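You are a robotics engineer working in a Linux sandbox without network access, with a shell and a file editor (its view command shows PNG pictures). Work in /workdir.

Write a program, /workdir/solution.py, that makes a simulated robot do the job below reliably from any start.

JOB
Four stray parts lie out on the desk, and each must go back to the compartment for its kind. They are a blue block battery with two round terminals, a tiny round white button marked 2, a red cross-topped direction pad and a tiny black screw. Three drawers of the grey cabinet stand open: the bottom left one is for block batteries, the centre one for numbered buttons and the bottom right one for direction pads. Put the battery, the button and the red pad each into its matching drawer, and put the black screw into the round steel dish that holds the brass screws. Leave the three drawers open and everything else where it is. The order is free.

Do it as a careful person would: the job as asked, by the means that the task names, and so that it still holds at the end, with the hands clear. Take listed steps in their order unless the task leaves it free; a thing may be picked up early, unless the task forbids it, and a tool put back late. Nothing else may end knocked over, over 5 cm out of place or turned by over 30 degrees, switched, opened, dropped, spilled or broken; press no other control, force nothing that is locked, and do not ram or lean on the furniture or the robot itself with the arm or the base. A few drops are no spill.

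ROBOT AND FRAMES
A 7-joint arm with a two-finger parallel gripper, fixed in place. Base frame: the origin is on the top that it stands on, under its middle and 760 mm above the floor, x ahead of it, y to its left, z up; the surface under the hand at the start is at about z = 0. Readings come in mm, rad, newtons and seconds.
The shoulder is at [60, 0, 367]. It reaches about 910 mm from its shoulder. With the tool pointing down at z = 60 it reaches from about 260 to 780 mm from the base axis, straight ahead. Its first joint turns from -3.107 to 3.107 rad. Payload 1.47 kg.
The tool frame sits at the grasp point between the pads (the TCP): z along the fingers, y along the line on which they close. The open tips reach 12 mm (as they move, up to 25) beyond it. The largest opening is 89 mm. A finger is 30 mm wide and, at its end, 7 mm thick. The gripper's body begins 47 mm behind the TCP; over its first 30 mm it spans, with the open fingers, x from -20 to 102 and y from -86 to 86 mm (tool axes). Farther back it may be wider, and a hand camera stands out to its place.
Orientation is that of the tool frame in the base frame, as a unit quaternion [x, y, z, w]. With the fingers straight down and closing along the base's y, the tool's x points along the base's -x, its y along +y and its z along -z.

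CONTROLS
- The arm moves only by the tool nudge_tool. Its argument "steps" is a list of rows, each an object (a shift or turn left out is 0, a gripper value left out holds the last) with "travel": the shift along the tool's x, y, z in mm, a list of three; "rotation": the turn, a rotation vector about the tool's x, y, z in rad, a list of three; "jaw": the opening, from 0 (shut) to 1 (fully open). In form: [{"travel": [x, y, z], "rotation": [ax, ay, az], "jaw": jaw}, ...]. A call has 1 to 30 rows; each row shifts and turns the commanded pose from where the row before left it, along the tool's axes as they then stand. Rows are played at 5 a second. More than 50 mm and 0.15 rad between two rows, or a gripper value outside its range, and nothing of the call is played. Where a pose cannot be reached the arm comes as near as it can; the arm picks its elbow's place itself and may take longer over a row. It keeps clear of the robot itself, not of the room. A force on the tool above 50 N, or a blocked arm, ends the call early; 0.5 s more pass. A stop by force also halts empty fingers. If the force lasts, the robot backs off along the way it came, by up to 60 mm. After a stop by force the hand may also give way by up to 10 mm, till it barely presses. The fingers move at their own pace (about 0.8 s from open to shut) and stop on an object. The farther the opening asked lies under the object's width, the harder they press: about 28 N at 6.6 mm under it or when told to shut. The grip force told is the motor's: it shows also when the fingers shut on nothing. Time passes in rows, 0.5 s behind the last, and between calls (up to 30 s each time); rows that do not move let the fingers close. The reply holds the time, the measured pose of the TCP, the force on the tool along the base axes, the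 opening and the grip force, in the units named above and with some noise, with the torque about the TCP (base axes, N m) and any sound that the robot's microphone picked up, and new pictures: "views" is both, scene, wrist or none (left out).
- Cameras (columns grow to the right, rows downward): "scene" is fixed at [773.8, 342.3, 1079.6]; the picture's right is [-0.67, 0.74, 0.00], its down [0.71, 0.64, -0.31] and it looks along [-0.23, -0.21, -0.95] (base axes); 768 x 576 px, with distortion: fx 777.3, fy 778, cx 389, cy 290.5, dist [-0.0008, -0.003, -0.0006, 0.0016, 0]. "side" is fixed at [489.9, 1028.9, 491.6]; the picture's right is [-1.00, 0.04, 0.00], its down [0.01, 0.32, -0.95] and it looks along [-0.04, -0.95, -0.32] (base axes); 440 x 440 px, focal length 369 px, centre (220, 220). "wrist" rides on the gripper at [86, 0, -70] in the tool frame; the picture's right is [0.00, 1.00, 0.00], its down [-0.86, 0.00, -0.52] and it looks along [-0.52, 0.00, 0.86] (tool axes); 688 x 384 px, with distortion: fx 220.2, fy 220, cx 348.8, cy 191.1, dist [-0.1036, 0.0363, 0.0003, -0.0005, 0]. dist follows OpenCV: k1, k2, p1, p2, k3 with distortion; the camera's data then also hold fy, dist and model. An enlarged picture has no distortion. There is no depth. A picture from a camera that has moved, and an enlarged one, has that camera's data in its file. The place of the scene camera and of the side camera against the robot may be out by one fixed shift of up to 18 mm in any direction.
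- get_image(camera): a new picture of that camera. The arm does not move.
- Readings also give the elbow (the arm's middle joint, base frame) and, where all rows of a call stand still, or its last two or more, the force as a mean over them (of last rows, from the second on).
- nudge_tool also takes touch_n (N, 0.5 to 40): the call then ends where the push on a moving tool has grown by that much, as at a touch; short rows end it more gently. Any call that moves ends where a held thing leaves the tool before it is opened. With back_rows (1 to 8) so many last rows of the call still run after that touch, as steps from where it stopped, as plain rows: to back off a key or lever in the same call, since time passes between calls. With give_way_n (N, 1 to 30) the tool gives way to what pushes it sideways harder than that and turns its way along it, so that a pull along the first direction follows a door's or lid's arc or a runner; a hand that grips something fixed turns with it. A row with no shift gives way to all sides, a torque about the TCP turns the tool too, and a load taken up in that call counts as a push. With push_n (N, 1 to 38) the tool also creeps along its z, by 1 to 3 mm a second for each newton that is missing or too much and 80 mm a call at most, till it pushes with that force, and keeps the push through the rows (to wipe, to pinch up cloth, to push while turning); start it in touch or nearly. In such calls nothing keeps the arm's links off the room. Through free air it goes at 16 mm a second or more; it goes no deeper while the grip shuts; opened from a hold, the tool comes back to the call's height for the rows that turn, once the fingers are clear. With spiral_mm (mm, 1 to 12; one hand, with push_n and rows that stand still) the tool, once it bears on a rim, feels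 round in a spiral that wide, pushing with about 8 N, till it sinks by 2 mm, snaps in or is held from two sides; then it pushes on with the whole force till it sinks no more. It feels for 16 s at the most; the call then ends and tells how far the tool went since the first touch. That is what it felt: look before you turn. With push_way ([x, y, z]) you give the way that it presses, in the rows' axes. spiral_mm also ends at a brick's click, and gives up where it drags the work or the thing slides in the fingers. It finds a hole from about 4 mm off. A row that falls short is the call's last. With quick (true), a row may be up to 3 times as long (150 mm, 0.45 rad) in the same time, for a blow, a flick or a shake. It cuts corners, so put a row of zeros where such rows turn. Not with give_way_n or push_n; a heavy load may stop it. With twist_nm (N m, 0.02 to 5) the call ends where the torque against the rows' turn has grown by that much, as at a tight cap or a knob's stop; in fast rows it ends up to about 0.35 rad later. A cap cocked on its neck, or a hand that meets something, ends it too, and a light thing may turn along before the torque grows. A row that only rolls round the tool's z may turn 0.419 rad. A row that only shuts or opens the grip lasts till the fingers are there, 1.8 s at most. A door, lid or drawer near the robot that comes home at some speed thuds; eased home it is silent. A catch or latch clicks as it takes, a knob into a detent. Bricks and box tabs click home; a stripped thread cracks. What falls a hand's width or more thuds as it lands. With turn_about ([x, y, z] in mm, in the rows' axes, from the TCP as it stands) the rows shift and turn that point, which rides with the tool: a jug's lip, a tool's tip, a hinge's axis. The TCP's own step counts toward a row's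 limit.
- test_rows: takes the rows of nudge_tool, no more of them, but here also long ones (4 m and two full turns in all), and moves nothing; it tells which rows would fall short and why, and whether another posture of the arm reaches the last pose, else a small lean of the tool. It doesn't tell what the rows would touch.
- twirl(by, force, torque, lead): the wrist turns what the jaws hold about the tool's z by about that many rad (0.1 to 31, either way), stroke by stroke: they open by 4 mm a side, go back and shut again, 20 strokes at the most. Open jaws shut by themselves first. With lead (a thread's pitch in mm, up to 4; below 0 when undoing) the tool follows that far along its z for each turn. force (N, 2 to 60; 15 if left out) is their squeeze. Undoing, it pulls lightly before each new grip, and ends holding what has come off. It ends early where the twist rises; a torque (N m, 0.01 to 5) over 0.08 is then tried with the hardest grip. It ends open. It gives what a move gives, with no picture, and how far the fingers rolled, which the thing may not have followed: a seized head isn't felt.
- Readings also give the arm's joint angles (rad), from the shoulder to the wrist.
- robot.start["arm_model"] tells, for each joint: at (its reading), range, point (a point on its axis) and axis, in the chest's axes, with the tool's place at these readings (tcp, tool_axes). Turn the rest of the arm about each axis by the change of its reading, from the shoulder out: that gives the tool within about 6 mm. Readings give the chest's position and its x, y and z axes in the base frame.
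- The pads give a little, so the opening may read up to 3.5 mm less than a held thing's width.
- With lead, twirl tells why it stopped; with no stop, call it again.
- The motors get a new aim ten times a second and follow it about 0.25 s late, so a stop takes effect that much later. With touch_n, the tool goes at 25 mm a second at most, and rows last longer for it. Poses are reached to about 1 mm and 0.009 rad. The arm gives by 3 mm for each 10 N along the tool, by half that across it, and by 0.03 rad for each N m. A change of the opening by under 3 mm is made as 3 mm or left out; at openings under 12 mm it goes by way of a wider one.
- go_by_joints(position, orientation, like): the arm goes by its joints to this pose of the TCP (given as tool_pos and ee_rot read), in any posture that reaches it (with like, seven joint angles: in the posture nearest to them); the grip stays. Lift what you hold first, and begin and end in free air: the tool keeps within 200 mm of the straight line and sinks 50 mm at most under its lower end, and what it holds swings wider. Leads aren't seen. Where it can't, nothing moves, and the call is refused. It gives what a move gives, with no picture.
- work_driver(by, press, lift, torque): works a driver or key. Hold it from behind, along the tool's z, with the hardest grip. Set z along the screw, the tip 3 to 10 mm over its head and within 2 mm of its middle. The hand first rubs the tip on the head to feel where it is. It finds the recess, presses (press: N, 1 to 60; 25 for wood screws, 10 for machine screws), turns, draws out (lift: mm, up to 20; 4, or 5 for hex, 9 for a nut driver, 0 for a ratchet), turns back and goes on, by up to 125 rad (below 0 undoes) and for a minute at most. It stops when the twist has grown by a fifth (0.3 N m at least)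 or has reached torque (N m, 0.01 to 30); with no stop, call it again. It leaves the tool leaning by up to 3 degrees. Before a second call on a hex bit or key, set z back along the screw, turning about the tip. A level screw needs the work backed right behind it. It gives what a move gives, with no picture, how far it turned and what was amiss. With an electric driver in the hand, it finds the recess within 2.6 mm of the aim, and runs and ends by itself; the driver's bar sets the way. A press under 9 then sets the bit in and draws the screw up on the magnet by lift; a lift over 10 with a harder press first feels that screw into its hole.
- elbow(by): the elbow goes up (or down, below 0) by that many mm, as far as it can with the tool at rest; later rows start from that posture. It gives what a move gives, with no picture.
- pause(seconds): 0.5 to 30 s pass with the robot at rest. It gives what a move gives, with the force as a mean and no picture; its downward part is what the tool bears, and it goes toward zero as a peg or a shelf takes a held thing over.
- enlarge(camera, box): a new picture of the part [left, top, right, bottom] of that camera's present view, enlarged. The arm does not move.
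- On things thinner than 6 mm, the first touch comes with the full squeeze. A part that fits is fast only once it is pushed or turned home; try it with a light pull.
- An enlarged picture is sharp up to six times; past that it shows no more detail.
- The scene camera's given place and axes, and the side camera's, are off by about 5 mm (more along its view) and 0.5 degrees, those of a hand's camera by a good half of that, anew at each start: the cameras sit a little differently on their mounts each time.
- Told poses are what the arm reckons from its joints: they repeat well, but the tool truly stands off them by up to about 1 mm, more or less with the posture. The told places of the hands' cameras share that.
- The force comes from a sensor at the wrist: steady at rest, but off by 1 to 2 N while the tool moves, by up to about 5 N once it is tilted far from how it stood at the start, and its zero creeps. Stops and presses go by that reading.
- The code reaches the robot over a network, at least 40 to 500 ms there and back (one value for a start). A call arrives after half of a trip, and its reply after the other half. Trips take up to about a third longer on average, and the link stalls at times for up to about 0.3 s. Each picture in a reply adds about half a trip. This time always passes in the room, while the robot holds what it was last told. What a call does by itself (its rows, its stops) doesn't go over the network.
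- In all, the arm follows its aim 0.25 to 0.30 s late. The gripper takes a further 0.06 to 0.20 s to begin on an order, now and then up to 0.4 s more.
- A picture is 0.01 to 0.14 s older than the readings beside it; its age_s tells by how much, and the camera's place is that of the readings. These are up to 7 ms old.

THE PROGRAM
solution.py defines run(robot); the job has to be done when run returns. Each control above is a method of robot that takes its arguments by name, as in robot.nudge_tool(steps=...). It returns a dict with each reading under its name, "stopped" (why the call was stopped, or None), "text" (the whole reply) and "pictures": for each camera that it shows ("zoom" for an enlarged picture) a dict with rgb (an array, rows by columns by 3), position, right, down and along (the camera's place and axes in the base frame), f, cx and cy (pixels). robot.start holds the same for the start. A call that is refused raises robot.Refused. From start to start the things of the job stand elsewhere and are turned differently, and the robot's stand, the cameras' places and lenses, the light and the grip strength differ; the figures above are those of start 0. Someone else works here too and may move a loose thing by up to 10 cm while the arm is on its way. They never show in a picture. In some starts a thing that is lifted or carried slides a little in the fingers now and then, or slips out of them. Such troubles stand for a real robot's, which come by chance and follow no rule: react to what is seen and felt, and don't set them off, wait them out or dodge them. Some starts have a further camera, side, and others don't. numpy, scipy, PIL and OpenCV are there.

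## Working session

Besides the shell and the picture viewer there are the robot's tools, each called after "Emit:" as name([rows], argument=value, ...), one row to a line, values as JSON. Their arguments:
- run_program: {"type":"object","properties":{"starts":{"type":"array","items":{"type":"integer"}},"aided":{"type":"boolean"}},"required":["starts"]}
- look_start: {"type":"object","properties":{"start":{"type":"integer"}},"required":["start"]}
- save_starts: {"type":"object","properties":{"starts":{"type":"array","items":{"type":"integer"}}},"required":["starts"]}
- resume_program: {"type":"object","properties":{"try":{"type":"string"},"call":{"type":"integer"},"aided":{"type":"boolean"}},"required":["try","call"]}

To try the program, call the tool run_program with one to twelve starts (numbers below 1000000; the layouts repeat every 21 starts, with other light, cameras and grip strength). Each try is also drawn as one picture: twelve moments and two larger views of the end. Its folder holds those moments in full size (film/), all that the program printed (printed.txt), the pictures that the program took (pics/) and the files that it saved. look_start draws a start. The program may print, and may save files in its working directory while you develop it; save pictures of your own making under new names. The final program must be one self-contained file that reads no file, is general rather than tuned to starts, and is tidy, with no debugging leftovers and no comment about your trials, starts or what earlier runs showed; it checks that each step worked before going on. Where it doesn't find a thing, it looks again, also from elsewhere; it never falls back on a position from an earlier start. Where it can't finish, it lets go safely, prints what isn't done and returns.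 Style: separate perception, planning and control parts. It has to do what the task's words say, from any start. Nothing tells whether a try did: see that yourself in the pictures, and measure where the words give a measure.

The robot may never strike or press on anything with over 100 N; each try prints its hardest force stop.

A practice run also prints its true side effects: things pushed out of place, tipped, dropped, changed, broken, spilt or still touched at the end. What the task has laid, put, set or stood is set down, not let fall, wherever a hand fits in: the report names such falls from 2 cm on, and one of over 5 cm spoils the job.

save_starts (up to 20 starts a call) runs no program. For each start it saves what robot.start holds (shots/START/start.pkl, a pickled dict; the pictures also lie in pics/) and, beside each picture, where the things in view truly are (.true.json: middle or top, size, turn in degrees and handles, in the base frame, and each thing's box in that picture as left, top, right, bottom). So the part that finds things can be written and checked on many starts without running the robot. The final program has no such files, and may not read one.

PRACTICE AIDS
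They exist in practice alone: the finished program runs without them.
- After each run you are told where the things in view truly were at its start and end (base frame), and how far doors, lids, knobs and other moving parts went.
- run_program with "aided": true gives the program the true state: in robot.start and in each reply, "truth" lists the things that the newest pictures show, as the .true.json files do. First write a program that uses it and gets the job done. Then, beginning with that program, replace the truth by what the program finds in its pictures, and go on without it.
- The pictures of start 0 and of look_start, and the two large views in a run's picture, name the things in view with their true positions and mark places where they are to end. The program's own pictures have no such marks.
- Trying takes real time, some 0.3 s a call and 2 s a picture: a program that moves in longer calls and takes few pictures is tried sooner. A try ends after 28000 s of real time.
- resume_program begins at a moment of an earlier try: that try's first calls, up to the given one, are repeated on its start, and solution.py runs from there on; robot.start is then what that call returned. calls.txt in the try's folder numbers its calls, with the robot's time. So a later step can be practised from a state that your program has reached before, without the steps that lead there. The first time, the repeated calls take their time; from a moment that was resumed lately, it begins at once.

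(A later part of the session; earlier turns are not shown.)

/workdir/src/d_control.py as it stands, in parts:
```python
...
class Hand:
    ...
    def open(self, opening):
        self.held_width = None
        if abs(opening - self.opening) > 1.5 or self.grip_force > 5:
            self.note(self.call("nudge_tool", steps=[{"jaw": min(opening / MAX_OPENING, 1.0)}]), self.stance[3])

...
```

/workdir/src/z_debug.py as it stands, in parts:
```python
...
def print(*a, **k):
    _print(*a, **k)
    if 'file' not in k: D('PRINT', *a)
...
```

View /workdir/v/pad96.png

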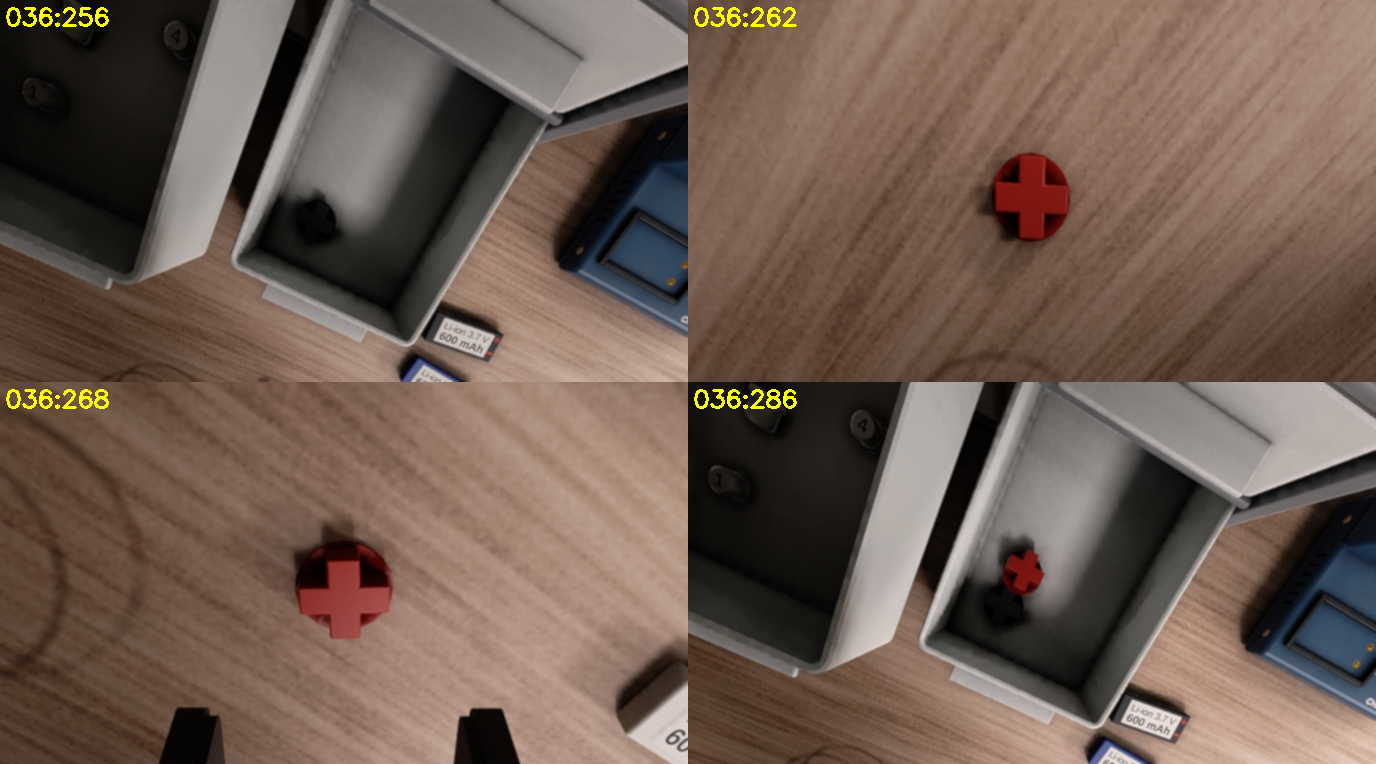

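```bash
cd /workdir; grep -n enlarge runs/036_start96/calls.txt | cut -d: -f2 | cut -d' ' -f1 | paste -sd' '; ls runs/036_start96/pics/*zoom.png | sed 's/.*\///; s/_zoom.png//' | paste -sd' '; python3 - <<'E'
import glob,re
calls=[l.split() for l in open('runs/036_start96/calls.txt')]
en=[c for c in calls if c[-1]=='enlarge']
pics=sorted(int(re.search(r'(\d+)_zoom',p).group(1)) for p in glob.glob('runs/036_start96/pics/*zoom.png'))
m=dict(zip(pics,en))
a,b=int(m[268][0]),int(m[286][0])
prev=None
for c in calls[a-1:b]:
    t=float(c[1]); print(c[0],c[-1],'%.1f'%(t-prev) if prev else '',end='; '); prev=t
print()
calls=[l.split() for l in open('runs/037_start96/calls.txt')]
prev=None
for c in calls[115:136]:
    t=float(c[1]); print(c[0],c[-1],'%.1f'%(t-prev) if prev else '',end='; '); prev=t
E
cat src/d_control.py
```

```text
3 4 9 10 13 19 26 33 37 41 44 49 53 60 73 79 82 85 96 101 112 123 126 129 132 143 148 159 179 182 185 191 212 215 221 226 243 246 247 250 251 254 255 258 259 262 263 269 270 274 277 278 281 284 285 288 289 292 295 298 305 312 313 323 328 329 332 333 339 351 361 362 367 368 371 372 377 383 395 401
004 005 014 015 019 027 036 047 053 058 062 068 073 082 098 105 108 111 124 130 143 155 158 161 164 177 182 195 217 220 223 230 252 256 262 268 286 289 290 293 294 298 299 302 303 306 307 313 314 319 322 323 326 329 330 333 334 337 340 344 351 358 359 371 376 377 380 381 388 401 411 412 418 419 422 423 428 434 447 453
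226 enlarge ; 227 nudge_tool 3.4; 228 nudge_tool 2.2; 229 nudge_tool 1.4; 230 nudge_tool 1.8; 231 nudge_tool 5.6; 232 nudge_tool 5.6; 233 nudge_tool 5.6; 234 nudge_tool 4.9; 235 nudge_tool 2.4; 236 nudge_tool 1.4; 237 nudge_tool 1.8; 238 nudge_tool 2.6; 239 nudge_tool 1.6; 240 test_rows 0.8; 241 nudge_tool 5.0; 242 nudge_tool 5.0; 243 enlarge 0.2; 
116 enlarge ; 117 nudge_tool 3.3; 118 nudge_tool 2.4; 119 nudge_tool 1.4; 120 nudge_tool 2.0; 121 nudge_tool 5.6; 122 nudge_tool 5.6; 123 nudge_tool 5.6; 124 nudge_tool 4.9; 125 nudge_tool 3.1; 126 nudge_tool 2.7; 127 nudge_tool 1.2; 128 nudge_tool 1.4; 129 nudge_tool 2.0; 130 nudge_tool 2.6; 131 nudge_tool 2.6; 132 nudge_tool 1.6; 133 test_rows 0.9; 134 nudge_tool 4.2; 135 nudge_tool 4.2; 136 enlarge 0.2; # ======================================================================================================
# Control
# ======================================================================================================

# Longest row in mm: in free travel, with a part in the fingers, in tight places, and feeling for a surface.
BRISK, GENTLE, CAUTIOUS, CREEPING = 42.0, 24.0, 6.0, 1.0
TEST_ROW, MM_PER_RAD = 330.0, 300.0
ROWS_PER_CALL = 30
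# Fingers that shut further than this hold nothing.
EMPTY_OPENING = 1.8


class Hand:
    """The arm with its gripper and camera. The azimuth in `stance` counts on past a full turn."""

    def __init__(self, robot):
        self.robot = robot
        self.stance, self.held_width = np.zeros(6), None
        self.note(robot.start, 0.0)
        self.first_picture = robot.start["pictures"]["wrist"]
        camera, axes = View(self.first_picture), attitude(self.stance)
        self.lens = Lens((camera.position - self.stance[:3]) @ axes, axes.T @ camera.axes)
        self.mount_error = np.zeros(3)

    @property
    def is_contorted(self):
        """Whether the elbow has drifted far to one side, or the wrist has turned over."""
        return abs(self.joints[2]) > 0.9 or abs(self.joints[4]) > 1.9 or self.joints[5] < -0.4

    def call(self, control, **arguments):
        try:
            return getattr(self.robot, control)(**arguments)
        except self.robot.Refused as refusal:
            raise Trouble(f"the robot refused {control}: {refusal}") from refusal

    def note(self, reply, azimuth):
        self.stance = to_stance(reply["tool_pos"], Rotation.from_quat(reply["ee_rot"]).as_matrix())
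        self.stance[3] = azimuth + wrap(self.stance[3] - azimuth)
        self.opening, self.grip_force, self.joints = reply["width"], reply["gripper_force"], reply["joint angles"]

    def rows(self, stances):
        """Rows that lead from the present stance through the given ones."""
        stances = np.vstack([self.stance, stances])
        axes = attitude(stances)
        travels = (np.diff(stances[:, :3], axis=0)[:, None] @ axes[:-1])[:, 0]
        turns = Rotation.from_matrix(axes[:-1].transpose(0, 2, 1) @ axes[1:]).as_rotvec()
        return [{"travel": travel.tolist(), "rotation": turn.tolist()} for travel, turn in zip(travels, turns)]

    def aligned(self, stances):
        """Stances shifted by whole turns so that the first of them continues the present azimuth."""
        stances = np.array(stances, float, ndmin=2)
        stances[:, 3] += 2 * np.pi * round((self.stance[3] - stances[0, 3]) / (2 * np.pi))
        return stances

    def can_follow(self, *paths):
        """Whether the arm reaches every stance along paths that follow on from one another."""
        stances = [self.stance]
        for path in paths:
            path = np.array(path, float, ndmin=2)
            path[:, 3] += 2 * np.pi * round((stances[-1][3] - path[0, 3]) / (2 * np.pi))
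            for goal in path:
                pieces = int(np.ceil(leg_size(stances[-1], goal) / TEST_ROW - 0.01))
                stances += list(np.linspace(stances[-1], goal, pieces + 1)[1:])
        if len(stances) == 1:
            return True
        try:
            return not self.call("test_rows", steps=self.rows(stances[1:])).get("would fall short")
        except Trouble:
            return False

    def move(self, goal, pace=BRISK, touch=None, **options):
        """Go straight to a stance; with `touch` (N), stop at a contact and tell whether there was one."""
        if touch is not None:
            options["touch_n"] = touch
        origin, size = self.stance, leg_size(self.stance, goal)
        if size < 0.8:
            return False
        rows_needed = size / pace * (1.0 if touch else np.pi / 2)
        calls = int(np.ceil(rows_needed / (ROWS_PER_CALL - 2)))
        for end in np.linspace(origin, goal, calls + 1)[1:]:
            shares = np.linspace(0, 1, int(rows_needed / calls) + (2 if touch else 4))[1:, None]
            shares = shares if touch else (1 - np.cos(np.pi * shares)) / 2
            reply = self.call("nudge_tool", steps=self.rows(self.stance + shares * (end - self.stance)), **options)
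            self.note(reply, end[3])
            if self.check_hold(reply):
                return self.move(goal, pace, touch, **options)
            if reply["stopped"] and touch and "force" in reply["stopped"]:
                return True
            if reply["stopped"]:
                raise Trouble(f"the arm was stopped ({reply['stopped']})")
            if leg_size(self.stance, end) > 12 and "give_way_n" not in options:
                raise FellShort("the arm did not get where it was sent")
        return False

    def check_hold(self, reply):
        """Make sure that a part is still held; tells whether the arm stopped only because it turned in the fingers."""
        if self.held_width is None:
            return False
        gave_way, earlier = "left the tool" in (reply["stopped"] or ""), self.held_width
        if gave_way:
            self.shut()
        if self.opening < EMPTY_OPENING:
            self.held_width = None
            raise Dropped("the part slipped out of the fingers")
        self.held_width = self.opening
        return gave_way and self.opening < earlier - 1.0

    def follow(self, stances, pace=BRISK):
        """Go along a path that begins where the hand is."""
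        for goal in self.aligned(stances)[1:]:
            self.move(goal, pace)

    def retrace(self, trail):
        """Go back through stances that were passed, the last first."""
        for goal in trail[::-1]:
            self.move(goal, GENTLE)

    def jump(self, stance, joints):
        """Go to a stance by the joints, in the posture nearest to the given one; failing that, roll the tool first."""
        goal = {"position": stance[:3].tolist(), "like": list(joints),
                "orientation": Rotation.from_matrix(attitude(stance)).as_quat().tolist()}
        try:
            reply = self.call("go_by_joints", **goal)
        except Trouble:
            roll = [{"rotation": [0.0, 0.0, 0.7 * (joints[6] - self.joints[6]) / ROWS_PER_CALL]}] * ROWS_PER_CALL
            self.note(self.call("nudge_tool", steps=roll), stance[3])
            reply = self.call("go_by_joints", **goal)
        self.note(reply, stance[3])
        if reply["stopped"]:
            raise Trouble(f"the arm was stopped ({reply['stopped']})")

    def open(self, opening):
        self.held_width = None
        if abs(opening - self.opening) > 1.5 or self.grip_force > 5:
            self.note(self.call("nudge_tool", steps=[{"jaw": min(opening / MAX_OPENING, 1.0)}]), self.stance[3])

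    def shut(self, **options):
        self.note(self.call("nudge_tool", steps=[{"jaw": 0.0}], **options), self.stance[3])

    def grip(self, narrowest, widest, **options):
        """Shut the fingers, and make sure that they stopped on something of about the width expected."""
        self.shut(**options)
        if not max(narrowest - 5.0, EMPTY_OPENING) < self.opening < widest + 4.0:
            raise Trouble(f"the fingers closed to {self.opening:.1f} mm instead of {widest:.0f} mm")
        self.held_width = self.opening

    def look(self, points=None):
        """An enlarged picture from the hand's camera that frames the given points, or all that it sees."""
        axes = attitude(self.stance)
        camera_axes = dict(zip(("right", "down", "along"), (axes @ self.lens.axes).T))
        whole = View({**self.first_picture, **camera_axes, "position": self.stance[:3] + axes @ self.lens.position})
        middle, half = whole.size / 2, whole.size / 2
        if points is not None:
            pixels = np.clip(whole.project(points), 0, whole.size)
            half = half * np.clip((np.ptp(pixels, axis=0) / whole.size).max(), 1 / 6, 1.0)
            middle = np.clip((pixels.min(0) + pixels.max(0)) / 2, half, whole.size - half)
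        frame = np.clip(np.r_[middle - half, middle + half], 0, np.tile(whole.size, 2))
        picture = self.call("enlarge", camera="wrist", box=frame.tolist())["pictures"]["zoom"]
        view = View(picture, None, self.mount_error)
        axes = view.axes @ self.lens.axes.T
        view.tool = (view.told_position - axes @ self.lens.position, axes, self.opening)
        return view

    def look_at_fingers(self):
        tips = hand_boxes(self.opening)[:4] + np.array([[-6.0], [6.0]])
        return self.look(box_corners(tips[:2]).reshape(-1, 3) @ attitude(self.stance).T + self.stance[:3])


def leg_size(start, goal):
    """Length of a leg in mm, or its turn in the same measure if that is more."""
    return max(np.linalg.norm(goal[:3] - start[:3]), MM_PER_RAD * np.abs(goal[3:] - start[3:]).sum())
```

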